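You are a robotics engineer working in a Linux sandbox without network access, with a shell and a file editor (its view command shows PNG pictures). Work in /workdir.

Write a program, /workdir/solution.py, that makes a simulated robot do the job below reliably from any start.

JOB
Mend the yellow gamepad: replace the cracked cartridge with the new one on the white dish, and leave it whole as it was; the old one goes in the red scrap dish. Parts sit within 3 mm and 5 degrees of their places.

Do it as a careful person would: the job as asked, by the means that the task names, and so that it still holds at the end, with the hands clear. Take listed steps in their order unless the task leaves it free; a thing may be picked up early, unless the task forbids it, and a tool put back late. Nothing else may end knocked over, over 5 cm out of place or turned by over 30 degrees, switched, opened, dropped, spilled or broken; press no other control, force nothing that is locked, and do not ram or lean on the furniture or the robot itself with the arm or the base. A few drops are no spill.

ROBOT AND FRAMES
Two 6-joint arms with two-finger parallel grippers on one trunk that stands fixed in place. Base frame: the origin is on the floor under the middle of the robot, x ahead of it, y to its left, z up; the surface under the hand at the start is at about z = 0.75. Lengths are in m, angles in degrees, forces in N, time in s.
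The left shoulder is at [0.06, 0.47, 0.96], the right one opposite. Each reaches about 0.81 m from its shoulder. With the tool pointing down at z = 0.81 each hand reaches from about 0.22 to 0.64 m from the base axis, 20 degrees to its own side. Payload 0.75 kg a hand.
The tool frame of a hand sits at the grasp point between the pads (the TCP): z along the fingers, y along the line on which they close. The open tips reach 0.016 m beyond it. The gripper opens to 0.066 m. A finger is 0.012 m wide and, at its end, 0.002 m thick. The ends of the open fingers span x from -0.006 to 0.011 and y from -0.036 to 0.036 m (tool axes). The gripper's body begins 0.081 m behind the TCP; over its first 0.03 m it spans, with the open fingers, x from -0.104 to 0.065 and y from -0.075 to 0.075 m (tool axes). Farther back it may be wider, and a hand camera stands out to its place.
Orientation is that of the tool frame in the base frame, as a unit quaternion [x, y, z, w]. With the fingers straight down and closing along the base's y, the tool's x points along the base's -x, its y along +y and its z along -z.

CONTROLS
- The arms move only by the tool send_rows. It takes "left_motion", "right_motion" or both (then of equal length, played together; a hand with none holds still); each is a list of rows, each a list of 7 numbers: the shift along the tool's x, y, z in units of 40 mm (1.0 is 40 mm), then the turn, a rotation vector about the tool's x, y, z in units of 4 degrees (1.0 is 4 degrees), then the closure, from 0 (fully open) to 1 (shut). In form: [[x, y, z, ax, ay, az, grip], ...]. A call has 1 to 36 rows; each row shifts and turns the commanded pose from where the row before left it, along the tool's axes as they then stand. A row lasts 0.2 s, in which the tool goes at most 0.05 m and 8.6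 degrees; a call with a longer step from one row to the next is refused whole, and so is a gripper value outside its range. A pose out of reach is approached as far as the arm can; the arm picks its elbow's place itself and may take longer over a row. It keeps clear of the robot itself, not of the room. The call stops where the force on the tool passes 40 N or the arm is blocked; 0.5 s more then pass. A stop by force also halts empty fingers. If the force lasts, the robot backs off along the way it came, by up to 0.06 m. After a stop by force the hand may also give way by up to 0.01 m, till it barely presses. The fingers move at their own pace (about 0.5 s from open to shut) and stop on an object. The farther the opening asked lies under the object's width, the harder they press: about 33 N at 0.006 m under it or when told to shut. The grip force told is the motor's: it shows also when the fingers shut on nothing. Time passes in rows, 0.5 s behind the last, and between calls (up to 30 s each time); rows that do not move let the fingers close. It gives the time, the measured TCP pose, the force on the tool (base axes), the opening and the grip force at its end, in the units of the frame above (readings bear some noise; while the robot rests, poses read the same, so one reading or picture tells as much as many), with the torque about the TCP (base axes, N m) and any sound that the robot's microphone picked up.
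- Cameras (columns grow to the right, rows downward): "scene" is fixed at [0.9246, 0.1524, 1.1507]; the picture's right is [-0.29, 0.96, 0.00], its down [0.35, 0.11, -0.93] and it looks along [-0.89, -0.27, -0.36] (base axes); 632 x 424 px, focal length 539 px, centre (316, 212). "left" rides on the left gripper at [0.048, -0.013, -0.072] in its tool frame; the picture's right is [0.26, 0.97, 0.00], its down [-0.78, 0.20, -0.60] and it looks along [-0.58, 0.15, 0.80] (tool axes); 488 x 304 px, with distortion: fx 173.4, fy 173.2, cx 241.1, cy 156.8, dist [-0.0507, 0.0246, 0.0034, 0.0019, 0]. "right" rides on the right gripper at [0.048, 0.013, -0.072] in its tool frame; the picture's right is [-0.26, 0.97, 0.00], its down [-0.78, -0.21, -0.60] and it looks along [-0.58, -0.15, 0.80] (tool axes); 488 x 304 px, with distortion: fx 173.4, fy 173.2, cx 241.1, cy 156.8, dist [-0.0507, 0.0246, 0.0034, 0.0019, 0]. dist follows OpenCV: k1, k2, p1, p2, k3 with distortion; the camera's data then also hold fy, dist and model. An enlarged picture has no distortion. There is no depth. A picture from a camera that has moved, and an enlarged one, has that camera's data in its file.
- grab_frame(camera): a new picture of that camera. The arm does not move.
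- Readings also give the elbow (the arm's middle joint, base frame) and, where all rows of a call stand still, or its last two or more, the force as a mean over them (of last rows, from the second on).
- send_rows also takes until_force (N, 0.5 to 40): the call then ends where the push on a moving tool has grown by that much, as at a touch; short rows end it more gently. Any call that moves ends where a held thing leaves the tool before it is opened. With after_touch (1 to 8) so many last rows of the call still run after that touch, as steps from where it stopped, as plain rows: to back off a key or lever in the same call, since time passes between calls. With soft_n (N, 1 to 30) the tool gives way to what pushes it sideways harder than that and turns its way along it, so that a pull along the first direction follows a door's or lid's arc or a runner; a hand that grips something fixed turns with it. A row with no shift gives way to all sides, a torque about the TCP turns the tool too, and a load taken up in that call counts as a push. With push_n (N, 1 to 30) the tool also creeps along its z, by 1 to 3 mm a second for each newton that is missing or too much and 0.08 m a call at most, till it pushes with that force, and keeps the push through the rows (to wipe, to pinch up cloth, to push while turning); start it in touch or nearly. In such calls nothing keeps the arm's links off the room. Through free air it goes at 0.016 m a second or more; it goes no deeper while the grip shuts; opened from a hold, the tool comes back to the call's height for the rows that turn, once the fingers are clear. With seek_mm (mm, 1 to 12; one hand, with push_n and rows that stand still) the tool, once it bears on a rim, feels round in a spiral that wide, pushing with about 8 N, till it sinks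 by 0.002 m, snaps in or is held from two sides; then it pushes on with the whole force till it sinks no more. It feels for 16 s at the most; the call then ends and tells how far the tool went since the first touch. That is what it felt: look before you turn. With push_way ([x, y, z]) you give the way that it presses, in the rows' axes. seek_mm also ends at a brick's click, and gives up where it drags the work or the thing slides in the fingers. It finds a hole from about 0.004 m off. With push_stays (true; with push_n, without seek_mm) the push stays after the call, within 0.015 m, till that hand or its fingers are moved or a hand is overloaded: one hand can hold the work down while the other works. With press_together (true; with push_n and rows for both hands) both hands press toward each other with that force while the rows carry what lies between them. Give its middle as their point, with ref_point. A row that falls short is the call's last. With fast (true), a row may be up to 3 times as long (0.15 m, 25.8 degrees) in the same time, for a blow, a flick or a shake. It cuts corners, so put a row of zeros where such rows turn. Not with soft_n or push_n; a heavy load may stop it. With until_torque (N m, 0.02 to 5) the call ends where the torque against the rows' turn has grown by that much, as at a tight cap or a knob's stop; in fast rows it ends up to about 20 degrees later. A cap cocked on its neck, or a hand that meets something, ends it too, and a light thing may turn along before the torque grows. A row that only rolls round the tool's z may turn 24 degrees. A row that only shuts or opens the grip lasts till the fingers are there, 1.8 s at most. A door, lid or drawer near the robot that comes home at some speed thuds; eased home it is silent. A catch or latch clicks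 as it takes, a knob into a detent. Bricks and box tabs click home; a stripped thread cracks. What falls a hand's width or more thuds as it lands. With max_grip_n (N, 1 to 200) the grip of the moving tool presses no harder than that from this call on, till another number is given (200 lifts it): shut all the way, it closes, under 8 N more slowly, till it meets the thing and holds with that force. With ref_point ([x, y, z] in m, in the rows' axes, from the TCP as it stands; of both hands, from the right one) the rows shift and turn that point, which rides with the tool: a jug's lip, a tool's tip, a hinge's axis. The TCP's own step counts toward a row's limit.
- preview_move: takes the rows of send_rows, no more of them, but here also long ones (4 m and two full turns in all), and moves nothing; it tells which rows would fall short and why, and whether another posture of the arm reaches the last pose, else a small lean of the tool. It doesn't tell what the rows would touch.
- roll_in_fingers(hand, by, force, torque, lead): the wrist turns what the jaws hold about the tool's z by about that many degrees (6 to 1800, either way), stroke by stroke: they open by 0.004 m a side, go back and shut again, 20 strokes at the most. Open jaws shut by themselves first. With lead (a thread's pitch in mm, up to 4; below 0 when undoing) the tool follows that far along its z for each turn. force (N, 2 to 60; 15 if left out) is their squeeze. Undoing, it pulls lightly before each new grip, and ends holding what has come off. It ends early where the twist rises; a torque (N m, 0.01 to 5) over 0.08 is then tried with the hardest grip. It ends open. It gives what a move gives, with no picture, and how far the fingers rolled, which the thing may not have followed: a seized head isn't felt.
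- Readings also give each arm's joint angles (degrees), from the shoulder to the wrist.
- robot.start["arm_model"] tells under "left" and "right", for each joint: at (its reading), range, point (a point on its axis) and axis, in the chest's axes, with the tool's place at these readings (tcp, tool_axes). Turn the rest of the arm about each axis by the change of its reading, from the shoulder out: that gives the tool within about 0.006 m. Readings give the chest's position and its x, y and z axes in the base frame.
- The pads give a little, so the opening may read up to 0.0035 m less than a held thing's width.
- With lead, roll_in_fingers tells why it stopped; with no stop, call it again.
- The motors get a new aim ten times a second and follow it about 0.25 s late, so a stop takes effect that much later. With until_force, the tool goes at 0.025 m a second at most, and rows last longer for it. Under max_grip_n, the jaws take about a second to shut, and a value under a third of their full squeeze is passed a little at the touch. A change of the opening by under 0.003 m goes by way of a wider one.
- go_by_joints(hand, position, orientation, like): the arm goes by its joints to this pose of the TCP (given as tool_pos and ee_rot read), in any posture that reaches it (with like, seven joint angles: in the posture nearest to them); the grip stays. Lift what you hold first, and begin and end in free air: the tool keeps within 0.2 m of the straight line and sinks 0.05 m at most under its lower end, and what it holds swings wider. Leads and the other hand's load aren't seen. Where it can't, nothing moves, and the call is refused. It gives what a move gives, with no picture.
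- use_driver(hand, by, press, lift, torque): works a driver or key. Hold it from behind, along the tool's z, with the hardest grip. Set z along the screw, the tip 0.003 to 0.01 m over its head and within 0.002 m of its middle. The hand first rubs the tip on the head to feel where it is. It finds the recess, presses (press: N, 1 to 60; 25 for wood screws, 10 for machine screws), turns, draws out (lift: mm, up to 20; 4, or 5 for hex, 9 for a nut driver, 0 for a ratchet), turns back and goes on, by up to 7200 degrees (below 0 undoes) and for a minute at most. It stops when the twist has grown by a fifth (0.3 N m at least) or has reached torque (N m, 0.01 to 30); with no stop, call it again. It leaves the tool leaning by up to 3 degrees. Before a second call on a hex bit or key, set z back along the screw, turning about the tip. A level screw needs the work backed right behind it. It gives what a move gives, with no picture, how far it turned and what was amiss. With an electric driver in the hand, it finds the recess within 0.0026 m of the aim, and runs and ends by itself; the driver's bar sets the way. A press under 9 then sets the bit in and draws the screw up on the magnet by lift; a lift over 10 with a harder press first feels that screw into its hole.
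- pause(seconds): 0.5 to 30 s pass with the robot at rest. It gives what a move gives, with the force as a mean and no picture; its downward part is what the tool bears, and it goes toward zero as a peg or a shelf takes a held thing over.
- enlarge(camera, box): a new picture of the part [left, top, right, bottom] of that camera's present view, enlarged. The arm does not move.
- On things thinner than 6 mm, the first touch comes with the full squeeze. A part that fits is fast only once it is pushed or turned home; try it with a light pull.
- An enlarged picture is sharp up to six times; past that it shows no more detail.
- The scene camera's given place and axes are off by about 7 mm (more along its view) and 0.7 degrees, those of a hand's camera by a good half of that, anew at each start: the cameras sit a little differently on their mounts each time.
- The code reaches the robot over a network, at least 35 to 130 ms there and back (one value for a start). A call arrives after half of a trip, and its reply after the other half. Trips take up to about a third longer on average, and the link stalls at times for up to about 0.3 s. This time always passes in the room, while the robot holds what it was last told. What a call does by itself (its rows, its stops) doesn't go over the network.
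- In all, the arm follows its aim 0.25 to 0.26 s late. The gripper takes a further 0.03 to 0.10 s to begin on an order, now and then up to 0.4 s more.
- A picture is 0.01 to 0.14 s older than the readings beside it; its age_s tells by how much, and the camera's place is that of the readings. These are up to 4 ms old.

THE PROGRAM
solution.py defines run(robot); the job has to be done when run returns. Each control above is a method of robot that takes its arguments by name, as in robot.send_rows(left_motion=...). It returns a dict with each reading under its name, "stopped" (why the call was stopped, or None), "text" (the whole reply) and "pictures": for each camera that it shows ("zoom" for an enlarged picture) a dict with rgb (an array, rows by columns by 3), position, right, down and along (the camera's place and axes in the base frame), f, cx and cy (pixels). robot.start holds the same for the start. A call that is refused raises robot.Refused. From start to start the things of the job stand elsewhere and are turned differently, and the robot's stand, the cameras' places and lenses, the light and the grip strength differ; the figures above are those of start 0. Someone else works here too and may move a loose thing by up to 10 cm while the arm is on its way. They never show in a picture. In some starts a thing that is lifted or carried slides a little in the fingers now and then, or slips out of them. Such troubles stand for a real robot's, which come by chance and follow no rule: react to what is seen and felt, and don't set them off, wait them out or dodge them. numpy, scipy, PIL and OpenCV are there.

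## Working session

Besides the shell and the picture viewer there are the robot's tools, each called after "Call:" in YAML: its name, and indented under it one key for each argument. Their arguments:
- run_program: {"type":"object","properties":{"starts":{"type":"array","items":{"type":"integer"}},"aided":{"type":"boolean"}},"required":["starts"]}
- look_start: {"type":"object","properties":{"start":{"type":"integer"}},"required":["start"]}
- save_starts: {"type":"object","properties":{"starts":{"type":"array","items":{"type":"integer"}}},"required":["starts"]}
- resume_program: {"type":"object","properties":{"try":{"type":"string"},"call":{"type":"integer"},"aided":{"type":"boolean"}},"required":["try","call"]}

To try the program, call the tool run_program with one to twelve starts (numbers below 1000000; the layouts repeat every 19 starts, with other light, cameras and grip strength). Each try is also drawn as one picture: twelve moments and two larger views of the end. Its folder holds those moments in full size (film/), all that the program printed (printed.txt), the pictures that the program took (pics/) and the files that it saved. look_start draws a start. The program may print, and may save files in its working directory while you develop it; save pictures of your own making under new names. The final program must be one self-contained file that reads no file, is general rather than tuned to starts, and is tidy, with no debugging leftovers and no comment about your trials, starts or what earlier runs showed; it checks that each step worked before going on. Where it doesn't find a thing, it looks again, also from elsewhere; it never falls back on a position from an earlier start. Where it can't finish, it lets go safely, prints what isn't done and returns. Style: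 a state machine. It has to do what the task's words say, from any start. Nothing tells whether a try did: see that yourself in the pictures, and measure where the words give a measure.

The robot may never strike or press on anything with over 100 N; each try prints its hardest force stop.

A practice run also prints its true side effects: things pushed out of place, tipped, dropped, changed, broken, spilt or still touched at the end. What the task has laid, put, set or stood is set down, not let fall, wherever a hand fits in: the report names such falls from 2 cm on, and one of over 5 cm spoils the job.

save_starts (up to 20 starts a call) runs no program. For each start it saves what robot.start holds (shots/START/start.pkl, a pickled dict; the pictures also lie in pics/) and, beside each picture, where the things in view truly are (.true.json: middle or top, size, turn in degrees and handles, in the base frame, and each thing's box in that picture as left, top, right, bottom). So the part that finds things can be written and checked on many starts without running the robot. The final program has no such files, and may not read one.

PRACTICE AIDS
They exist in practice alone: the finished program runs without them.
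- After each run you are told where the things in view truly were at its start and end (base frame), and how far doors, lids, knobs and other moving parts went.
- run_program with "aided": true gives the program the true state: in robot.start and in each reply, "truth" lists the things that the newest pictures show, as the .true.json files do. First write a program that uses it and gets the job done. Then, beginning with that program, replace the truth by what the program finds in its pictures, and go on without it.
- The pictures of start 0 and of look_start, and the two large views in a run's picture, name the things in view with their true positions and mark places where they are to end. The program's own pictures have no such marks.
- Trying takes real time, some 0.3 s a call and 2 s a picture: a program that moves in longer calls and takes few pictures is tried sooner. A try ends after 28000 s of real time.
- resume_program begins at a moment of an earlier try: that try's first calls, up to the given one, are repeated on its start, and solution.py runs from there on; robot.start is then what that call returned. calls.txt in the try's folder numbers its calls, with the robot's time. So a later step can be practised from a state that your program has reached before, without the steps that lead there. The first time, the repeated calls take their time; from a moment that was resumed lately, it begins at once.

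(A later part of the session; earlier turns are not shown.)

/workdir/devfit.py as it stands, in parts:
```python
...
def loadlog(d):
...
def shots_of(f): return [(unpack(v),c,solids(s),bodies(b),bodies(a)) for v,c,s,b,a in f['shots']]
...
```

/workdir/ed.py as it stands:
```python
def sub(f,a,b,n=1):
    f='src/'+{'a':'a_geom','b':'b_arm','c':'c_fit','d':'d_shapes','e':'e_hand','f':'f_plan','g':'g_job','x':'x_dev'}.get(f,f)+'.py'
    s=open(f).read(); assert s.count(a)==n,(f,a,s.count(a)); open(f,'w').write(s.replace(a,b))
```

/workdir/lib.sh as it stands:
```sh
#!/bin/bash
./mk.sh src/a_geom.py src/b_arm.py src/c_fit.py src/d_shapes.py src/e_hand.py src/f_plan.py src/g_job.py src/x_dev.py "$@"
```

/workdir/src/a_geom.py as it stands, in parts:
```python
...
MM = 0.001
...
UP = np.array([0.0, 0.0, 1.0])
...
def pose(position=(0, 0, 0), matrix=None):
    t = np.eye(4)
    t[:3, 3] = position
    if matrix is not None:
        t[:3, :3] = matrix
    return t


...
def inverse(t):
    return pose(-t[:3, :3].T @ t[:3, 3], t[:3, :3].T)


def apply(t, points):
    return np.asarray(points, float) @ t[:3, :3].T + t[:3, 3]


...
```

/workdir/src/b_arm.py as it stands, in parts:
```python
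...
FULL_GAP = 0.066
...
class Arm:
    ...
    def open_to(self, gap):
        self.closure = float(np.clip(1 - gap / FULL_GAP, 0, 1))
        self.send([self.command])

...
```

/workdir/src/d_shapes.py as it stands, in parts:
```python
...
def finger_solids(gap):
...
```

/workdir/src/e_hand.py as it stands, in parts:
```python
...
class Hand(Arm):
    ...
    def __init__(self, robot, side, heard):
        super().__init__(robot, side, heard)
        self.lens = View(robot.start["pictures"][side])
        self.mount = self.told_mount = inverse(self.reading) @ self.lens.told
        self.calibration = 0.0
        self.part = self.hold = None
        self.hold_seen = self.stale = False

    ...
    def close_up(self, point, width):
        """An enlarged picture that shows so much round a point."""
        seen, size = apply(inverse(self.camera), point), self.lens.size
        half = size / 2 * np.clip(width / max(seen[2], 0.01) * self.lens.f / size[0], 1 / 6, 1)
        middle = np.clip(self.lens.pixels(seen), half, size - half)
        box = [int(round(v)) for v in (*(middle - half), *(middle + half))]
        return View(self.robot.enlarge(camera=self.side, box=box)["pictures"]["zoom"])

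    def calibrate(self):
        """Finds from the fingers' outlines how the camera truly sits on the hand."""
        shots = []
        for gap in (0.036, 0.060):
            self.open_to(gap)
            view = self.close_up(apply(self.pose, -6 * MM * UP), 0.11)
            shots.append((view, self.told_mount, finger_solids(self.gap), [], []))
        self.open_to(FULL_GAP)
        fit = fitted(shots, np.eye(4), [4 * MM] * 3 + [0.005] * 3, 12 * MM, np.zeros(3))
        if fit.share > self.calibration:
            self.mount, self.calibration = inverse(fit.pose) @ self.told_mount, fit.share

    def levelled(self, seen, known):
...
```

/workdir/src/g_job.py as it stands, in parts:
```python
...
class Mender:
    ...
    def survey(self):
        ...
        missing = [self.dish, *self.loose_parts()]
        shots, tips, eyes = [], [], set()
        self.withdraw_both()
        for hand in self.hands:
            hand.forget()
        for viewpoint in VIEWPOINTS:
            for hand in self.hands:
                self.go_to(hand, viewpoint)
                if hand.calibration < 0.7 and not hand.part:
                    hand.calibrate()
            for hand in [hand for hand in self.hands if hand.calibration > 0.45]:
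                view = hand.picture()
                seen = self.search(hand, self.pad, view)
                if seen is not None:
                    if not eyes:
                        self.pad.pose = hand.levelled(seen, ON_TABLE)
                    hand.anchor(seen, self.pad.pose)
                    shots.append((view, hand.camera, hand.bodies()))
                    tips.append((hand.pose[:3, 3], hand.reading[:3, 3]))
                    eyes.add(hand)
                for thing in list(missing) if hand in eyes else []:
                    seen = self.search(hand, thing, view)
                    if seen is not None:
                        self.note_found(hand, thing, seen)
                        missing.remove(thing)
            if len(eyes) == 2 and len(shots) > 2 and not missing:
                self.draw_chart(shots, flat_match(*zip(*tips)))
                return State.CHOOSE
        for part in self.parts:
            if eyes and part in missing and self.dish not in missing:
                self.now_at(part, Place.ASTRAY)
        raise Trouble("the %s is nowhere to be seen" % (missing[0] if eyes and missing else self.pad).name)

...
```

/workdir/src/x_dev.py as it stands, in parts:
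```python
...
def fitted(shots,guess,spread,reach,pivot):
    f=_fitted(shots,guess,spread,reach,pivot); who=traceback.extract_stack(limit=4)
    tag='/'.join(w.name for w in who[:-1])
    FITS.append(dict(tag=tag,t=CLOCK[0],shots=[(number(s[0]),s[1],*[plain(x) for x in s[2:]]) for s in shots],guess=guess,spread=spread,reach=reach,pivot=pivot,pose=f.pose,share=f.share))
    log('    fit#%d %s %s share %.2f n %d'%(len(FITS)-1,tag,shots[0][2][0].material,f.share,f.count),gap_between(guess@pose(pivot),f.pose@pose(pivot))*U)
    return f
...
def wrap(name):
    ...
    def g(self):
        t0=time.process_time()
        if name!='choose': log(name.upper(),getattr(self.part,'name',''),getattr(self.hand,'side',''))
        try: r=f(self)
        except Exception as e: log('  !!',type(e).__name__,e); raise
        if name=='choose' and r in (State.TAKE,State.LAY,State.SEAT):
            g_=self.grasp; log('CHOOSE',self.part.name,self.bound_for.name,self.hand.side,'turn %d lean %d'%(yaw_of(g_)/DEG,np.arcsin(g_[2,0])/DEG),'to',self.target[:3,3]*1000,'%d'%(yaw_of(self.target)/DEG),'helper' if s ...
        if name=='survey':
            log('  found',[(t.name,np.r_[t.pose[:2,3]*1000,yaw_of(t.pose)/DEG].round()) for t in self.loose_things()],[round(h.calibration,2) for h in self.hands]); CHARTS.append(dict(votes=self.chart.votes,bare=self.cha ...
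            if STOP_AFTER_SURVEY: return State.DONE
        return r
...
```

View /workdir/tmp/a.png

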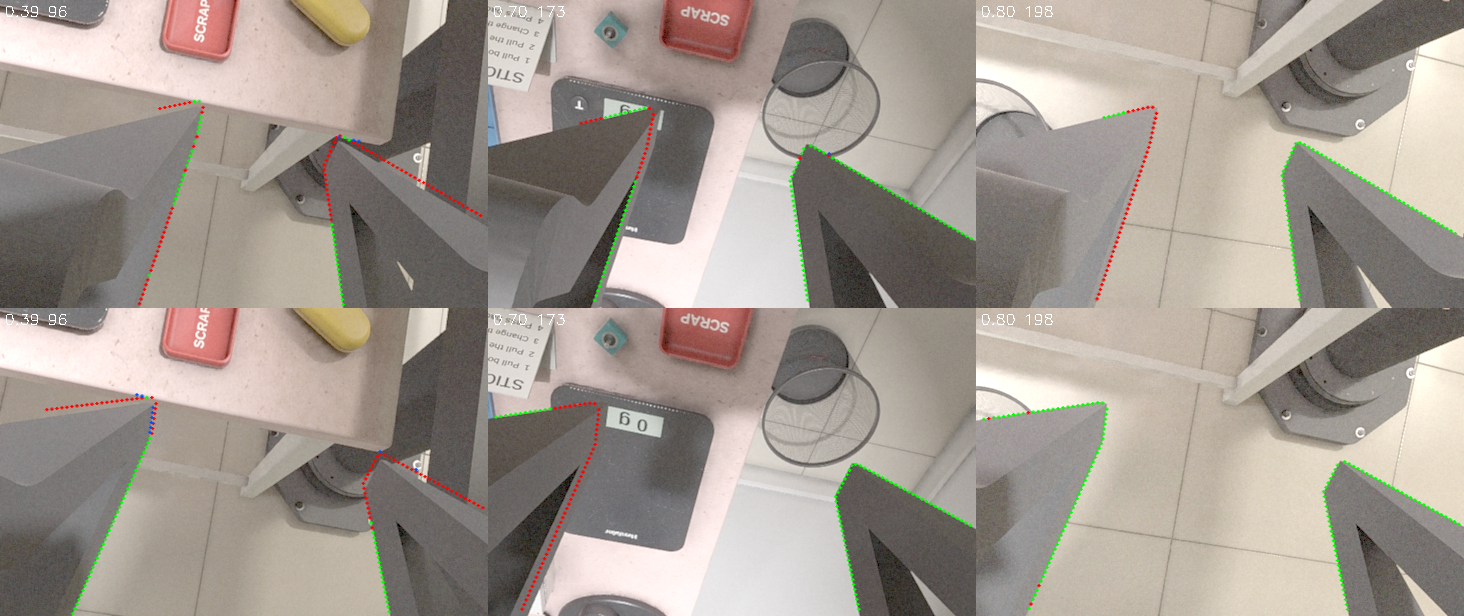

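```bash
cd /workdir && cat > t21.py <<'E'
from devfit import *
import os
np.set_printoptions(precision=1,suppress=True,linewidth=200)
for run in sorted(glob.glob('runs/03[78]_*')):
    L=loadlog(os.path.basename(run)); H={}
    for f in L['fits']:
        if 'calibrate' in f['tag']: H.setdefault(tuple(np.round(f['shots'][0][1][:3,3],3)),[]).append(f)
    for key,fs in H.items():
        shots=[]; out=[]
        for f in fs[:4]:
            shots+=shots_of(f)
            fits=[fitted(shots[k:]+shots[:k],f['guess'],f['spread'],f['reach'],f['pivot']) for k in range(len(shots))]
            g=max(fits,key=lambda g:g.share)
            near=int(g.good[g.solid<2].sum()), int(g.good[g.solid>=2].sum())
            out.append('%.2f %d+%d sd%.2f %s'%(g.share,*near,np.sqrt(np.linalg.eigvalsh(g.variance[:3,:3]).max())*1e3,g.pose[:3,3]*1e3))
        print(run[-3:],'L' if key[1]<0 else 'R',' | '.join(out))
E
python t21.py
```

```text
116 L 0.63 56+107 sd0.19 [ 0.8 -0.2 -2.2] | 0.63 116+214 sd0.13 [ 0.8 -0.2 -2.2]
116 R 0.73 104+78 sd0.20 [-3.3 -2.5  2.9]
119 L 0.49 37+89 sd0.30 [-3.7 -3.2  8.7] | 0.55 92+190 sd0.17 [-3.8 -3.3  8.8]
119 R 0.70 114+60 sd0.22 [-2.1 -3.   2.2]
123 L 0.57 43+104 sd0.24 [-5.6 -2.1  1.7] | 0.54 73+209 sd0.17 [-5.6 -2.1  1.7]
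123 R 0.64 123+35 sd0.27 [-2.1 -3.5  0.9] | 0.58 237+53 sd0.22 [-2.1 -3.5  0.8]
125 L 0.60 35+130 sd0.21 [ 4.1 -3.3 -5.8] | 0.54 51+239 sd0.18 [ 4.2 -3.3 -5.8]
125 R 0.57 137+19 sd0.28 [1.3 2.7 0.2] | 0.56 272+30 sd0.21 [1.3 2.7 0.2]
127 L 0.56 25+120 sd0.25 [ 0.3 -1.  -4.7] | 0.59 59+249 sd0.16 [ 0.3 -1.  -4.7]
127 R 0.67 139+38 sd0.22 [ 3.7 -0.9 -2.8] | 0.66 253+91 sd0.15 [ 3.7 -0.9 -2.8]
128 L 0.40 38+62 sd0.40 [1.9 5.  2. ] | 0.45 68+155 sd0.22 [1.9 5.  1.7] | 0.43 106+214 sd0.20 [1.9 5.  1.5] | 0.44 135+300 sd0.17 [2.  5.  1.4]
128 R 0.62 138+27 sd0.28 [ 5.7 -1.6 -1.7] | 0.64 258+77 sd0.17 [ 5.6 -1.6 -1.8] | 0.64 385+111 sd0.14 [ 5.7 -1.6 -1.8] | 0.63 514+139 sd0.12 [ 5.7 -1.6 -1.8]
130 L 0.54 31+98 sd0.27 [-2.8  4.7 -2.3] | 0.53 66+203 sd0.17 [-2.8  4.7 -2.3]
130 R 0.71 131+57 sd0.17 [ 3.6  4.4 -6.6]
131 L 0.49 26+102 sd0.30 [-0.6 -1.4  4.5] | 0.49 43+212 sd0.21 [-0.6 -1.5  4.6]
131 R 0.70 138+50 sd0.22 [ 4.3 -1.1  3. ] | 0.66 263+83 sd0.16 [ 4.3 -1.1  2.9]
136 L 0.48 33+87 sd0.32 [-3.9  2.5  6.2] | 0.42 51+163 sd0.23 [-3.9  2.5  6.3] | 0.44 80+249 sd0.19 [-3.9  2.5  6.3] | 0.42 99+320 sd0.17 [-3.9  2.5  6.3]
136 R 0.68 134+46 sd0.21 [ 0.9 -0.8  0.8] | 0.67 261+90 sd0.15 [ 0.9 -0.8  0.8] | 0.63 375+121 sd0.13 [ 0.9 -0.8  0.7] | 0.64 504+167 sd0.12 [ 0.9 -0.8  0.7]
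137 L 0.59 49+110 sd0.22 [-1.1 -5.3  1.8] | 0.58 72+236 sd0.17 [-1.1 -5.3  1.9]
137 R 0.66 150+37 sd0.23 [10.   1.8 -4.7] | 0.63 267+72 sd0.16 [10.   1.8 -4.7]
139 L 0.48 38+84 sd0.27 [ 3.9  3.  -3.4] | 0.50 75+181 sd0.18 [ 3.9  3.  -3.5]
139 R 0.71 132+55 sd0.22 [ 2.1 -1.2  1.1]
148 L 0.40 38+58 sd0.55 [-0.9  6.1  9.2] | 0.53 96+158 sd0.20 [-1.3  6.   6.3] | 0.47 133+211 sd0.18 [-1.3  6.   6.3] | 0.51 193+309 sd0.15 [-1.3  6.   6.3]
148 R 0.80 118+86 sd0.20 [-5.9  1.8  5.4]
152 L 0.49 57+67 sd0.19 [ 2.8  1.2 -5.1] | 0.50 96+160 sd0.15 [ 2.9  1.2 -5.1]
152 R 0.67 140+49 sd0.20 [ 5.7  2.3 -0.2] | 0.65 268+85 sd0.14 [ 5.7  2.3 -0.3]
153 L 0.63 37+134 sd0.23 [ 0.5 -5.6 -0.1] | 0.58 50+263 sd0.18 [ 0.5 -5.6 -0.1]
153 R 0.58 125+22 sd0.30 [-5.3  0.9  3.8] | 0.60 258+49 sd0.20 [-5.3  1.   3.9]
159 L 0.67 47+131 sd0.16 [ 4.3 -3.2 -9.2] | 0.61 70+258 sd0.14 [ 4.3 -3.2 -9.2]
159 R 0.55 130+16 sd0.29 [ 1.1  1.  -1.3] | 0.50 245+22 sd0.23 [ 1.2  1.  -1.4]
160 L 0.61 41+122 sd0.24 [1.1 0.2 5.3] | 0.63 86+241 sd0.17 [1.  0.3 5.3]
160 R 0.68 122+52 sd0.24 [-2.5  0.3  7.3] | 0.72 239+128 sd0.15 [-2.5  0.3  7.3]
```

```bash
cd /workdir && cat > e2.py <<'E'
from ed import sub
sub('e','''        self.calibration = 0.0
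''','''        self.finger_shots, self.mount_error = [], np.inf
''')
sub('e','''        """Finds from the fingers' outlines how the camera truly sits on the hand."""
        shots = []
        for gap in (0.036, 0.060):
            self.open_to(gap)
            view = self.close_up(apply(self.pose, -6 * MM * UP), 0.11)
            shots.append((view, self.told_mount, finger_solids(self.gap), [], []))
        self.open_to(FULL_GAP)
        fit = fitted(shots, np.eye(4), [4 * MM] * 3 + [0.005] * 3, 12 * MM, np.zeros(3))
        if fit.share > self.calibration:
            self.mount, self.calibration = inverse(fit.pose) @ self.told_mount, fit.share
''','''        """Finds from the fingers' outlines how the camera truly sits on the hand; each new background helps."""
        shots = self.finger_shots = self.finger_shots[-6:]
        for gap in (0.036, 0.060):
            self.open_to(gap)
            view = self.close_up(apply(self.pose, -6 * MM * UP), 0.11)
            shots.append((view, self.told_mount, finger_solids(self.gap), [], []))
        self.open_to(FULL_GAP)
        fit = max((fitted(shots[k:] + shots[:k], np.eye(4), [4 * MM] * 3 + [0.005] * 3, 12 * MM, np.zeros(3))
                   for k in range(len(shots))), key=lambda fit: fit.share)
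        if fit.share > 0.35:
            self.mount = inverse(fit.pose) @ self.told_mount
            self.mount_error = np.sqrt(np.linalg.eigvalsh(fit.variance[:3, :3]).max())
''')
sub('g','if hand.calibration < 0.7 and not hand.part:','if hand.mount_error > 0.2 * MM and not hand.part:')
sub('g','if hand.calibration > 0.45]:','if hand.mount_error < 0.6 * MM]:')
sub('g','''            if len(eyes) == 2 and len(shots) > 2 and not missing:
''','''            if len(shots) > 2 and not missing and all(hand in eyes and hand.mount_error < 0.3 * MM for hand in self.hands):
''')
sub('x','round(h.calibration,2)','round(h.mount_error*1e3,2)')
E
python e2.py && ./lib.sh
```

```text
1781 solution.py
```

Call:
run_program:
  starts: [136,201,202,203,204,205]

```text
start 136: the program ran to its end; ended at 435 s after 339 calls; force stops 0; side effects: none; picture: runs/044_start136/film.png
truly, at the start (base frame, m): yellow gamepad middle [0.328, -0.185, 0.765], turned -92.0 degrees; cartridge middle [0.44, -0.024, 0.764], turned -166.0 degrees; stick cover middle [0.333, -0.185, 0.781], turned -92.0 degrees; thumb grip middle [0.334, -0.163, 0.796], turned -92.0 degrees; thumb grip middle [0.333, -0.207, 0.796], turned -92.0 degrees; red scrap dish top [0.323, -0.026, 0.754], turned -81.0 degrees; red scrap dish middle [0.323, -0.026, 0.758], turned -81.0 degrees; iron's power key middle [0.578, -0.334, 0.772], slid to -0.0 (shut 0.0, open 0.002); service card middle [0.519, -0.225, 0.79], turned -90.0 degrees; cordless soldering iron middle [0.578, -0.333, 0.762], turned -90.0 degrees; white dish middle [0.448, -0.188, 0.754], turned -90.0 degrees; soldering tray middle [0.615, -0.34, 0.757], turned -90.0 degrees; green circuit board middle [0.642, -0.39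, 0.756], turned -90.0 degrees; kitchen scale tare button middle [0.574, -0.135, 0.769], slid to -0.0 (shut 0.0, open 0.002); blue circuit board middle [0.735, -0.36, 0.753], turned -90.0 degrees; kitchen scale middle [0.66, -0.08, 0.759], turned -90.0 degrees
truly, at the end (base frame, m): yellow gamepad middle [0.319, -0.186, 0.765], turned -92.0 degrees; cartridge middle [0.324, -0.209, 0.783], turned 178.0 degrees; stick cover middle [0.325, -0.186, 0.781], turned -92.0 degrees; thumb grip middle [0.326, -0.164, 0.796], turned -92.0 degrees; thumb grip middle [0.324, -0.208, 0.796], turned -90.0 degrees; cracked cartridge middle [0.323, -0.024, 0.768], turned -96.0 degrees; red scrap dish top [0.323, -0.026, 0.754], turned -81.0 degrees; service card middle [0.519, -0.225, 0.79], turned -90.0 degrees; white dish middle [0.448, -0.188, 0.754], turned -90.0 degrees; soldering tray middle [0.615, -0.34, 0.757], turned -90.0 degrees; kitchen scale tare button middle [0.574, -0.135, 0.769], slid to -0.0 (shut 0.0, open 0.002); green circuit board middle [0.642, -0.39, 0.756], turned -90.0 degrees; red scrap dish middle [0.323, -0.026, 0.758], turned -81.0 degrees
truly, parts that move: iron's power key slides from 0 (shut) to 2 (open) mm: -0 at the start, -0 to -0 on the way, -0 at the end; kitchen scale tare button slides from 0 (shut) to 2 (open) mm: -0 at the start, -0 to -0 on the way, -0 at the end
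t 434.8 cpu 30 fits 131

start 201: the program ran to its end; ended at 473 s after 355 calls; force stops 0; side effects: none; picture: runs/044_start201/film.png
truly, at the start (base frame, m): yellow gamepad middle [0.379, 0.038, 0.765], turned -82.0 degrees; cartridge middle [0.537, -0.012, 0.764], turned -177.0 degrees; stick cover middle [0.385, 0.039, 0.781], turned -82.0 degrees; thumb grip middle [0.382, 0.061, 0.796], turned -82.0 degrees; thumb grip middle [0.388, 0.017, 0.796], turned -82.0 degrees; red scrap dish top [0.515, 0.072, 0.754], turned -90.0 degrees; white dish middle [0.498, -0.088, 0.754], turned -90.0 degrees; service card middle [0.569, -0.125, 0.79], turned -90.0 degrees; red scrap dish middle [0.515, 0.072, 0.758], turned -90.0 degrees; kitchen scale tare button middle [0.624, -0.035, 0.769], slid to -0.0 (shut 0.0, open 0.002); cordless soldering iron middle [0.628, -0.233, 0.762], turned -90.0 degrees
truly, at the end (base frame, m): yellow gamepad middle [0.375, 0.029, 0.765], turned -83.0 degrees; cartridge middle [0.383, 0.008, 0.783], turned -173.0 degrees; stick cover middle [0.381, 0.03, 0.781], turned -83.0 degrees; thumb grip middle [0.378, 0.052, 0.796], turned -86.0 degrees; thumb grip middle [0.383, 0.008, 0.796], turned -83.0 degrees; cracked cartridge middle [0.516, 0.07, 0.768], turned -75.0 degrees; red scrap dish top [0.515, 0.072, 0.754], turned -90.0 degrees; iron's power key middle [0.628, -0.234, 0.772], slid to -0.0 (shut 0.0, open 0.002); service card middle [0.569, -0.125, 0.79], turned -90.0 degrees; cordless soldering iron middle [0.628, -0.233, 0.762], turned -90.0 degrees; white dish middle [0.498, -0.088, 0.754], turned -90.0 degrees; red scrap dish middle [0.515, 0.072, 0.758], turned -90.0 degrees; soldering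 tray middle [0.665, -0.24, 0.757], turned -90.0 degrees
truly, parts that move: kitchen scale tare button slides from 0 (shut) to 2 (open) mm: -0 at the start, -0 to -0 on the way, -0 at the end; iron's power key slides from 0 (shut) to 2 (open) mm: -0 at the start, -0 to -0 on the way, -0 at the end; curing drawer slides from 0 (shut) to 92 (open) mm: 0 at the start, 0 to 0 on the way, 0 at the end
t 473.2 cpu 32 fits 136

start 202: the program ran to its end; ended at 459 s after 371 calls; force stops 0; side effects: none; picture: runs/044_start202/film.png
truly, at the start (base frame, m): yellow gamepad middle [0.43, 0.004, 0.765], turned -83.0 degrees; cartridge middle [0.494, -0.186, 0.764], turned -8.0 degrees; stick cover middle [0.435, 0.004, 0.781], turned -83.0 degrees; thumb grip middle [0.433, 0.026, 0.796], turned -83.0 degrees; thumb grip middle [0.438, -0.017, 0.796], turned -83.0 degrees; red scrap dish top [0.565, 0.072, 0.754], turned -90.0 degrees; red scrap dish middle [0.565, 0.072, 0.758], turned -90.0 degrees; white dish middle [0.548, -0.088, 0.754], turned -90.0 degrees; service card middle [0.619, -0.125, 0.79], turned -90.0 degrees; cordless soldering iron middle [0.678, -0.233, 0.762], turned -90.0 degrees; kitchen scale tare button middle [0.674, -0.035, 0.769], slid to -0.0 (shut 0.0, open 0.002); soldering tray middle [0.715, -0.24, 0.757], turned -90.0 degrees; kitchen scale middle [0.76, 0.02, 0.759], turned -90.0 degrees
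truly, at the end (base frame, m): yellow gamepad middle [0.426, -0.001, 0.765], turned -83.0 degrees; cartridge middle [0.434, -0.022, 0.783], turned 7.0 degrees; stick cover middle [0.431, 0.0, 0.781], turned -83.0 degrees; thumb grip middle [0.429, 0.022, 0.796], turned -84.0 degrees; thumb grip middle [0.434, -0.022, 0.796], turned -84.0 degrees; cracked cartridge middle [0.566, 0.07, 0.768], turned -61.0 degrees; red scrap dish top [0.565, 0.072, 0.754], turned -90.0 degrees; white dish middle [0.548, -0.088, 0.754], turned -90.0 degrees; service card middle [0.619, -0.125, 0.79], turned -90.0 degrees; iron's power key middle [0.678, -0.234, 0.772], slid to -0.0 (shut 0.0, open 0.002); red scrap dish middle [0.565, 0.072, 0.758], turned -90.0 degrees; cordless soldering iron middle [0.678, -0.233, 0.762], turned -90.0 degrees
truly, parts that move: kitchen scale tare button slides from 0 (shut) to 2 (open) mm: -0 at the start, -0 to -0 on the way, -0 at the end; iron's power key slides from 0 (shut) to 2 (open) mm: -0 at the start, -0 to -0 on the way, -0 at the end; curing drawer slides from 0 (shut) to 92 (open) mm: 0 at the start, 0 to 0 on the way, 0 at the end; thumb stick turns from 0 (shut) to 20 (open) degrees: -0 at the start, -0 to -0 on the way, -0 at the end
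t 458.8 cpu 34 fits 158

start 203: the program ran to its end; ended at 446 s after 343 calls; force stops 0; side effects: none; picture: runs/044_start203/film.png
truly, at the start (base frame, m): yellow gamepad middle [0.326, -0.07, 0.765], turned -87.0 degrees; cartridge middle [0.41, -0.101, 0.764], turned -95.0 degrees; stick cover middle [0.332, -0.07, 0.781], turned -87.0 degrees; thumb grip middle [0.331, -0.048, 0.796], turned -87.0 degrees; thumb grip middle [0.333, -0.092, 0.796], turned -87.0 degrees; red scrap dish top [0.465, -0.028, 0.754], turned -90.0 degrees; white dish middle [0.448, -0.188, 0.754], turned -90.0 degrees; service card middle [0.519, -0.225, 0.79], turned -90.0 degrees; red scrap dish middle [0.465, -0.028, 0.758], turned -90.0 degrees; iron's power key middle [0.578, -0.334, 0.772], slid to -0.0 (shut 0.0, open 0.002); cordless soldering iron middle [0.578, -0.333, 0.762], turned -90.0 degrees; kitchen scale tare button middle [0.574, -0.135, 0.769], slid to -0.0 (shut 0.0, open 0.002); soldering tray middle [0.615, -0.34, 0.757], turned -90.0 degrees
truly, at the end (base frame, m): yellow gamepad middle [0.324, -0.073, 0.765], turned -86.0 degrees; cartridge middle [0.331, -0.095, 0.783], turned -86.0 degrees; stick cover middle [0.33, -0.073, 0.781], turned -86.0 degrees; thumb grip middle [0.328, -0.051, 0.796], turned -87.0 degrees; thumb grip middle [0.331, -0.095, 0.796], turned -87.0 degrees; cracked cartridge middle [0.467, -0.027, 0.768], turned -105.0 degrees; red scrap dish top [0.465, -0.028, 0.754], turned -90.0 degrees; service card middle [0.519, -0.225, 0.79], turned -90.0 degrees; white dish middle [0.448, -0.188, 0.754], turned -90.0 degrees; iron's power key middle [0.578, -0.334, 0.772], slid to -0.0 (shut 0.0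, open 0.002); cordless soldering iron middle [0.578, -0.333, 0.762], turned -90.0 degrees; soldering tray middle [0.615, -0.34, 0.757], turned -90.0 degrees; kitchen scale tare button middle [0.574, -0.135, 0.769], slid to -0.0 (shut 0.0, open 0.002); green circuit board middle [0.642, -0.39, 0.756], turned -90.0 degrees; red scrap dish middle [0.465, -0.028, 0.758], turned -90.0 degrees
truly, parts that move: iron's power key slides from 0 (shut) to 2 (open) mm: -0 at the start, -0 to -0 on the way, -0 at the end; kitchen scale tare button slides from 0 (shut) to 2 (open) mm: -0 at the start, -0 to -0 on the way, -0 at the end
t 446.4 cpu 30 fits 132

start 204: the program ran to its end; ended at 466 s after 381 calls; force stops 0; side effects: none; picture: runs/044_start204/film.png
truly, at the start (base frame, m): yellow gamepad middle [0.393, -0.034, 0.765], turned -89.0 degrees; cartridge middle [0.43, -0.213, 0.764], turned 143.0 degrees; stick cover middle [0.399, -0.034, 0.781], turned -89.0 degrees; thumb grip middle [0.398, -0.012, 0.796], turned -89.0 degrees; thumb grip middle [0.4, -0.056, 0.796], turned -89.0 degrees; red scrap dish top [0.515, 0.022, 0.754], turned -90.0 degrees; white dish middle [0.498, -0.138, 0.754], turned -90.0 degrees; service card middle [0.569, -0.175, 0.79], turned -90.0 degrees; red scrap dish middle [0.515, 0.022, 0.758], turned -90.0 degrees; kitchen scale tare button middle [0.624, -0.085, 0.769], slid to -0.0 (shut 0.0, open 0.002); cordless soldering iron middle [0.628, -0.283, 0.762], turned -90.0 degrees; iron's power key middle [0.628, -0.284, 0.772], slid to -0.0 (shut 0.0, open 0.002); soldering tray middle [0.665, -0.29, 0.757], turned -90.0 degrees
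truly, at the end (base frame, m): yellow gamepad middle [0.387, -0.036, 0.765], turned -88.0 degrees; cartridge middle [0.394, -0.057, 0.783], turned -178.0 degrees; stick cover middle [0.393, -0.035, 0.781], turned -88.0 degrees; thumb grip middle [0.392, -0.013, 0.796], turned -89.0 degrees; thumb grip middle [0.394, -0.057, 0.796], turned -89.0 degrees; cracked cartridge middle [0.516, 0.02, 0.768], turned -75.0 degrees; red scrap dish top [0.515, 0.022, 0.754], turned -90.0 degrees; service card middle [0.569, -0.175, 0.79], turned -90.0 degrees; white dish middle [0.498, -0.138, 0.754], turned -90.0 degrees; iron's power key middle [0.628, -0.284, 0.772], slid to -0.0 (shut 0.0, open 0.002); cordless soldering iron middle [0.628, -0.283, 0.762], turned -90.0 degrees; soldering tray middle [0.665, -0.29, 0.757], turned -90.0 degrees; green circuit board middle [0.692, -0.34, 0.756], turned -90.0 degrees; red scrap dish middle [0.515, 0.022, 0.758], turned -90.0 degrees; kitchen scale tare button middle [0.624, -0.085, 0.769], slid to -0.0 (shut 0.0, open 0.002)
truly, parts that move: kitchen scale tare button slides from 0 (shut) to 2 (open) mm: -0 at the start, -0 to -0 on the way, -0 at the end; iron's power key slides from 0 (shut) to 2 (open) mm: -0 at the start, -0 to -0 on the way, -0 at the end
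t 465.8 cpu 35 fits 160

start 205: the program ran to its end; ended at 430 s after 383 calls; force stops 0; side effects: none; picture: runs/044_start205/film.png
truly, at the start (base frame, m): yellow gamepad middle [0.277, 0.034, 0.765], turned -113.0 degrees; cartridge middle [0.445, 0.041, 0.764], turned 55.0 degrees; stick cover middle [0.282, 0.032, 0.781], turned -113.0 degrees; thumb grip middle [0.291, 0.053, 0.796], turned -113.0 degrees; thumb grip middle [0.274, 0.012, 0.796], turned -113.0 degrees; red scrap dish top [0.415, 0.122, 0.754], turned -90.0 degrees; white dish middle [0.398, -0.038, 0.754], turned -90.0 degrees; service card middle [0.469, -0.075, 0.79], turned -90.0 degrees; kitchen scale tare button middle [0.524, 0.015, 0.769], slid to -0.0 (shut 0.0, open 0.002); cordless soldering iron middle [0.528, -0.183, 0.762], turned -90.0 degrees; iron's power key middle [0.528, -0.184, 0.772], slid to -0.0 (shut 0.0, open 0.002); red scrap dish middle [0.415, 0.122, 0.758], turned -90.0 degrees; soldering tray middle [0.565, -0.19, 0.757], turned -90.0 degrees; kitchen scale middle [0.61, 0.07, 0.759], turned -90.0 degrees; green circuit board middle [0.592, -0.24, 0.756], turned -90.0 degrees; solder reel middle [0.679, -0.128, 0.762], turned -130.0 degrees
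truly, at the end (base frame, m): yellow gamepad middle [0.273, 0.043, 0.765], turned -115.0 degrees; cartridge middle [0.287, 0.06, 0.783], turned -115.0 degrees; stick cover middle [0.278, 0.04, 0.781], turned -115.0 degrees; thumb grip middle [0.287, 0.06, 0.796], turned -114.0 degrees; thumb grip middle [0.269, 0.02, 0.796], turned -113.0 degrees; cracked cartridge middle [0.416, 0.119, 0.768], turned -105.0 degrees; red scrap dish top [0.415, 0.122, 0.754], turned -90.0 degrees; iron's power key middle [0.528, -0.184, 0.772], slid to -0.0 (shut 0.0, open 0.002); red scrap dish middle [0.415, 0.122, 0.758], turned -90.0 degrees; cordless soldering iron middle [0.528, -0.183, 0.762], turned -90.0 degrees; green circuit board middle [0.592, -0.24, 0.756], turned -90.0 degrees; soldering tray middle [0.565, -0.19, 0.757], turned -90.0 degrees; service card middle [0.469, -0.075, 0.79], turned -90.0 degrees; white dish middle [0.398, -0.038, 0.754], turned -90.0 degrees; thumb stick middle [0.526, -0.62, 0.782], turned to -0.0 degrees (shut 0.0, open 20.0); kitchen scale tare button middle [0.524, 0.015, 0.769], slid to -0.0 (shut 0.0, open 0.002)
truly, parts that move: kitchen scale tare button slides from 0 (shut) to 2 (open) mm: -0 at the start, -0 to -0 on the way, -0 at the end; iron's power key slides from 0 (shut) to 2 (open) mm: -0 at the start, -0 to -0 on the way, -0 at the end; thumb stick turns from 0 (shut) to 20 (open) degrees: -0 at the start, -0 to -0 on the way, -0 at the end
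t 430.4 cpu 39 fits 192
```

```bash
cd /workdir && for r in runs/044_*; do echo "== $r"; cat $r/printed.txt; grep -E 'ZONE|!!|found' $r/log.txt | sed -e 's/  */ /g' -e 's/array//g' | cut -c1-200; done
```

```text
== runs/044_start136
t 434.8 cpu 30 fits 131
 34.0 found [('gamepad', ([ 333., -184., -92.])), ('scrap dish', ([323., -24., 99.])), ('new cartridge', ([441., -23., 13.]))] [np.float64(0.23), np.float64(0.15)]
 86.2 ZONE False seen 1.00 light [-6. -1.2 8.1] pink [-5.5 -4.5 -3.8]
 146.6 ZONE False seen 1.00 light [-11.5 -5.4 5.9] pink [-2.1 -0.9 1.1]
 206.9 ZONE False seen 0.87 light [-39.5 -27.1 0.9] pink [-4.1 -2.3 0.9]
== runs/044_start201
t 473.2 cpu 32 fits 136
 34.4 found [('gamepad', ([385., 39., -82.])), ('scrap dish', ([516., 70., 90.])), ('new cartridge', ([536., -14., 3.]))] [np.float64(0.19), np.float64(0.26)]
 87.6 ZONE False seen 1.00 light [-0.3 2.4 4.7] pink [-4.3 -2.5 -0.8]
 154.6 ZONE False seen 1.00 light [-2.3 -0.8 1.2] pink [-3. -1.3 0.4]
 211.4 ZONE False seen 0.85 light [-8.3 1.1 6.3] pink [-4.5 -2. 0.7]
== runs/044_start202
t 458.8 cpu 34 fits 158
 36.6 found [('gamepad', ([436., 4., -84.])), ('scrap dish', ([568., 69., 89.])), ('new cartridge', ([ 493., -188., -9.]))] [np.float64(0.17), np.float64(0.19)]
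 94.4 ZONE False seen 1.00 light [-6.3 1.4 3.9] pink [-1.8 -0.9 0.6]
 160.2 ZONE False seen 1.00 light [1.7 3.5 5.4] pink [-2.8 -1.3 0.1]
 220.6 ZONE False seen 0.87 light [ 8.8 13.2 16.8] pink [-4.7 -1.2 0.7]
== runs/044_start203
t 446.4 cpu 30 fits 132
 35.4 found [('gamepad', ([330., -69., -87.])), ('scrap dish', ([463., -27., 90.])), ('new cartridge', ([ 408., -101., -4.]))] [np.float64(0.19), np.float64(0.14)]
 92.2 ZONE False seen 1.00 light [-15.7 -10.5 -2.5] pink [-3.2 -1.7 -0.7]
 156.1 ZONE False seen 1.00 light [-9.8 -4.3 4.7] pink [-2.4 -1.6 -0.1]
 217.1 ZONE False seen 0.90 light [-9.1 0.5 5.8] pink [-5.1 -2.2 -0. ]
== runs/044_start204
t 465.8 cpu 35 fits 160
 34.2 found [('gamepad', ([396., -33., -89.])), ('scrap dish', ([514., 19., 90.])), ('new cartridge', ([ 426., -213., 52.]))] [np.float64(0.17), np.float64(0.19)]
 84.3 ZONE False seen 1.00 light [-11.2 -7.3 -0.2] pink [-3.2 -1.6 -0. ]
 143.1 ZONE False seen 1.00 light [-15.6 -12. -1. ] pink [-3.3 -1.5 0.6]
 197.6 ZONE False seen 0.88 light [-3.9 2.4 5. ] pink [-7. -2.9 -0. ]
== runs/044_start205
t 430.4 cpu 39 fits 192
 34.7 found [('gamepad', ([ 284., 33., -112.])), ('scrap dish', ([416., 123., 90.])), ('new cartridge', ([447., 42., -34.]))] [np.float64(0.18), np.float64(0.15)]
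 89.2 ZONE False seen 1.00 light [-27. -22.7 -9.6] pink [-8.2 -6.5 -4.6]
 145.1 ZONE False seen 1.00 light [-9.9 -4. 3.3] pink [-4.3 -3.5 -2.2]
 207.9 ZONE False seen 0.90 light [-15.2 -7.9 1.4] pink [-7.6 -4.4 -2.5]
```

```bash
cd /workdir && mkdir -p old/src_044 && cp src/*.py old/src_044/ && ./lib.sh src/y_drop.py
```

```text
1807 solution.py
```

Call:
run_program:
  starts: [201,203,204]

```text
start 201: the program ran to its end; ended at 1398 s after 1129 calls; force stops 0; side effects: none; picture: runs/045_start201/film.png
truly, at the start (base frame, m): yellow gamepad middle [0.379, 0.038, 0.765], turned -82.0 degrees; cartridge middle [0.537, -0.012, 0.764], turned -177.0 degrees; stick cover middle [0.385, 0.039, 0.781], turned -82.0 degrees; thumb grip middle [0.382, 0.061, 0.796], turned -82.0 degrees; thumb grip middle [0.388, 0.017, 0.796], turned -82.0 degrees; red scrap dish top [0.515, 0.072, 0.754], turned -90.0 degrees; white dish middle [0.498, -0.088, 0.754], turned -90.0 degrees; service card middle [0.569, -0.125, 0.79], turned -90.0 degrees; red scrap dish middle [0.515, 0.072, 0.758], turned -90.0 degrees; kitchen scale tare button middle [0.624, -0.035, 0.769], slid to -0.0 (shut 0.0, open 0.002); cordless soldering iron middle [0.628, -0.233, 0.762], turned -90.0 degrees
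truly, at the end (base frame, m): yellow gamepad middle [0.379, 0.034, 0.765], turned -83.0 degrees; cartridge middle [0.382, 0.056, 0.783], turned -83.0 degrees; cartridge middle [0.388, 0.012, 0.783], turned -173.0 degrees; stick cover middle [0.316, -0.074, 0.755], turned -37.0 degrees; thumb grip middle [0.4, -0.137, 0.758], turned -85.0 degrees; thumb grip middle [0.448, -0.258, 0.758], turned -83.0 degrees; cracked cartridge middle [0.519, 0.069, 0.768], turned -105.0 degrees; red scrap dish top [0.515, 0.072, 0.754], turned -90.0 degrees; iron's power key middle [0.628, -0.234, 0.772], slid to -0.0 (shut 0.0, open 0.002); service card middle [0.569, -0.125, 0.79], turned -90.0 degrees; white dish middle [0.498, -0.088, 0.754], turned -90.0 degrees; cordless soldering iron middle [0.628, -0.233, 0.762], turned -90.0 degrees; red scrap dish middle [0.515, 0.072, 0.758], turned -90.0 degrees; soldering tray middle [0.665, -0.24, 0.757], turned -90.0 degrees
truly, parts that move: kitchen scale tare button slides from 0 (shut) to 2 (open) mm: -0 at the start, -0 to -0 on the way, -0 at the end; iron's power key slides from 0 (shut) to 2 (open) mm: -0 at the start, -0 to -0 on the way, -0 at the end; curing drawer slides from 0 (shut) to 92 (open) mm: 0 at the start, 0 to 0 on the way, 0 at the end; thumb stick turns from 0 (shut) to 20 (open) degrees: -0 at the start, -0 to -0 on the way, -0 at the end
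drop thumb grip 92 [299.7  20.3  41.2]
Trouble in LAY: dropped
drop thumb grip 184 [171.9   4.3  42.3]
Trouble in LAY: dropped
drop new cartridge 386 [20.   1.2 59.1]
Trouble in SEAT: dropped
drop cover 520 [ 83.6 -19.6  60.9]
Trouble in SEAT: dropped
Trouble in SURVEY: the cover is nowhere to be seen
Trouble in SURVEY: the cover is nowhere to be seen
Trouble in SURVEY: the cover is nowhere to be seen
Trouble in SURVEY: the cover is nowhere to be seen
Trouble in TAKE: the cover is not in sight
Trouble in SURVEY: the cover is nowhere to be seen
Trouble in SURVEY: the cover is nowhere to be seen
Trouble in SURVEY: the cover is nowhere to be seen
Not done: cover to the pad; thumb grip to the pad; thumb grip to the pad.
t 1397.6 cpu 496 fits 3216

start 203: the program ran to its end; ended at 791 s after 633 calls; force stops 0; side effects: none; picture: runs/045_start203/film.png
truly, at the start (base frame, m): yellow gamepad middle [0.326, -0.07, 0.765], turned -87.0 degrees; cartridge middle [0.41, -0.101, 0.764], turned -95.0 degrees; stick cover middle [0.332, -0.07, 0.781], turned -87.0 degrees; thumb grip middle [0.331, -0.048, 0.796], turned -87.0 degrees; thumb grip middle [0.333, -0.092, 0.796], turned -87.0 degrees; red scrap dish top [0.465, -0.028, 0.754], turned -90.0 degrees; white dish middle [0.448, -0.188, 0.754], turned -90.0 degrees; service card middle [0.519, -0.225, 0.79], turned -90.0 degrees; red scrap dish middle [0.465, -0.028, 0.758], turned -90.0 degrees; iron's power key middle [0.578, -0.334, 0.772], slid to -0.0 (shut 0.0, open 0.002); cordless soldering iron middle [0.578, -0.333, 0.762], turned -90.0 degrees; kitchen scale tare button middle [0.574, -0.135, 0.769], slid to -0.0 (shut 0.0, open 0.002); soldering tray middle [0.615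, -0.34, 0.757], turned -90.0 degrees
truly, at the end (base frame, m): yellow gamepad middle [0.32, -0.077, 0.765], turned -87.0 degrees; cartridge middle [0.404, -0.097, 0.764], turned -103.0 degrees; stick cover middle [0.326, -0.077, 0.781], turned -87.0 degrees; thumb grip middle [0.327, -0.098, 0.796], turned 66.0 degrees; thumb grip middle [0.324, -0.055, 0.796], turned -132.0 degrees; cracked cartridge middle [0.467, -0.027, 0.768], turned -91.0 degrees; red scrap dish top [0.465, -0.028, 0.754], turned -90.0 degrees; service card middle [0.523, -0.226, 0.79], turned -94.0 degrees; white dish middle [0.448, -0.188, 0.754], turned -90.0 degrees; iron's power key middle [0.578, -0.334, 0.772], slid to -0.0 (shut 0.0, open 0.002); cordless soldering iron middle [0.578, -0.333, 0.762], turned -90.0 degrees; soldering tray middle [0.615, -0.34, 0.757], turned -90.0 degrees; kitchen scale tare button middle [0.574, -0.135, 0.769], slid to -0.0 (shut 0.0, open 0.002); green circuit board middle [0.642, -0.39, 0.756], turned -90.0 degrees; red scrap dish middle [0.465, -0.028, 0.758], turned -90.0 degrees
truly, parts that move: iron's power key slides from 0 (shut) to 2 (open) mm: -0 at the start, -0 to -0 on the way, -0 at the end; kitchen scale tare button slides from 0 (shut) to 2 (open) mm: -0 at the start, -0 to -0 on the way, -0 at the end
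drop thumb grip 146 [ 5.9 14.8 61.7]
Trouble in LAY: dropped
drop new cartridge 345 [32.2 62.5 57.3]
Trouble in SEAT: dropped
drop thumb grip 508 [ 9.8 40.1 68.1]
Trouble in SEAT: dropped
drop thumb grip 680 [ 42.  127.8  42.6]
Trouble in SEAT: dropped
t 790.8 cpu 117 fits 894

start 204: the program ran to its end; ended at 751 s after 617 calls; force stops 0; side effects: none; picture: runs/045_start204/film.png
truly, at the start (base frame, m): yellow gamepad middle [0.393, -0.034, 0.765], turned -89.0 degrees; cartridge middle [0.43, -0.213, 0.764], turned 143.0 degrees; stick cover middle [0.399, -0.034, 0.781], turned -89.0 degrees; thumb grip middle [0.398, -0.012, 0.796], turned -89.0 degrees; thumb grip middle [0.4, -0.056, 0.796], turned -89.0 degrees; red scrap dish top [0.515, 0.022, 0.754], turned -90.0 degrees; white dish middle [0.498, -0.138, 0.754], turned -90.0 degrees; service card middle [0.569, -0.175, 0.79], turned -90.0 degrees; red scrap dish middle [0.515, 0.022, 0.758], turned -90.0 degrees; kitchen scale tare button middle [0.624, -0.085, 0.769], slid to -0.0 (shut 0.0, open 0.002); cordless soldering iron middle [0.628, -0.283, 0.762], turned -90.0 degrees; iron's power key middle [0.628, -0.284, 0.772], slid to -0.0 (shut 0.0, open 0.002); soldering tray middle [0.665, -0.29, 0.757], turned -90.0 degrees
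truly, at the end (base frame, m): yellow gamepad middle [0.391, -0.038, 0.765], turned -88.0 degrees; cartridge middle [0.396, -0.016, 0.783], turned -88.0 degrees; stick cover middle [0.397, -0.038, 0.781], turned -88.0 degrees; thumb grip middle [0.398, -0.06, 0.796], turned -92.0 degrees; thumb grip middle [0.396, -0.016, 0.796], turned -96.0 degrees; cracked cartridge middle [0.516, 0.02, 0.768], turned -75.0 degrees; red scrap dish top [0.515, 0.022, 0.754], turned -90.0 degrees; service card middle [0.569, -0.175, 0.79], turned -90.0 degrees; white dish middle [0.498, -0.138, 0.754], turned -90.0 degrees; iron's power key middle [0.628, -0.284, 0.772], slid to -0.0 (shut 0.0, open 0.002); cordless soldering iron middle [0.628, -0.283, 0.762], turned -90.0 degrees; soldering tray middle [0.665, -0.29, 0.757], turned -90.0 degrees; green circuit board middle [0.692, -0.34, 0.756], turned -90.0 degrees; red scrap dish middle [0.515, 0.022, 0.758], turned -90.0 degrees; kitchen scale tare button middle [0.624, -0.085, 0.769], slid to -0.0 (shut 0.0, open 0.002)
truly, parts that move: kitchen scale tare button slides from 0 (shut) to 2 (open) mm: -0 at the start, -0 to -0 on the way, -0 at the end; iron's power key slides from 0 (shut) to 2 (open) mm: -0 at the start, -0 to -0 on the way, -0 at the end
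drop thumb grip 89 [215.  119.8  66.8]
Trouble in LAY: dropped
drop cover 223 [87.6  8.8 58.5]
Trouble in LAY: dropped
Trouble in LAY: something is in the right hand's way
Trouble in SEAT: the new cartridge is not well in the fingers
Trouble in RECOVER: the right arm stopped: stopped in row 1 (right hand): the held thing left the tool; the commanded pose is now the measured one
drop thumb grip 575 [150.8   5.1  43.9]
Trouble in SEAT: dropped
drop thumb grip 663 [165.   96.2  44.1]
Trouble in SEAT: dropped
t 750.9 cpu 115 fits 800
```

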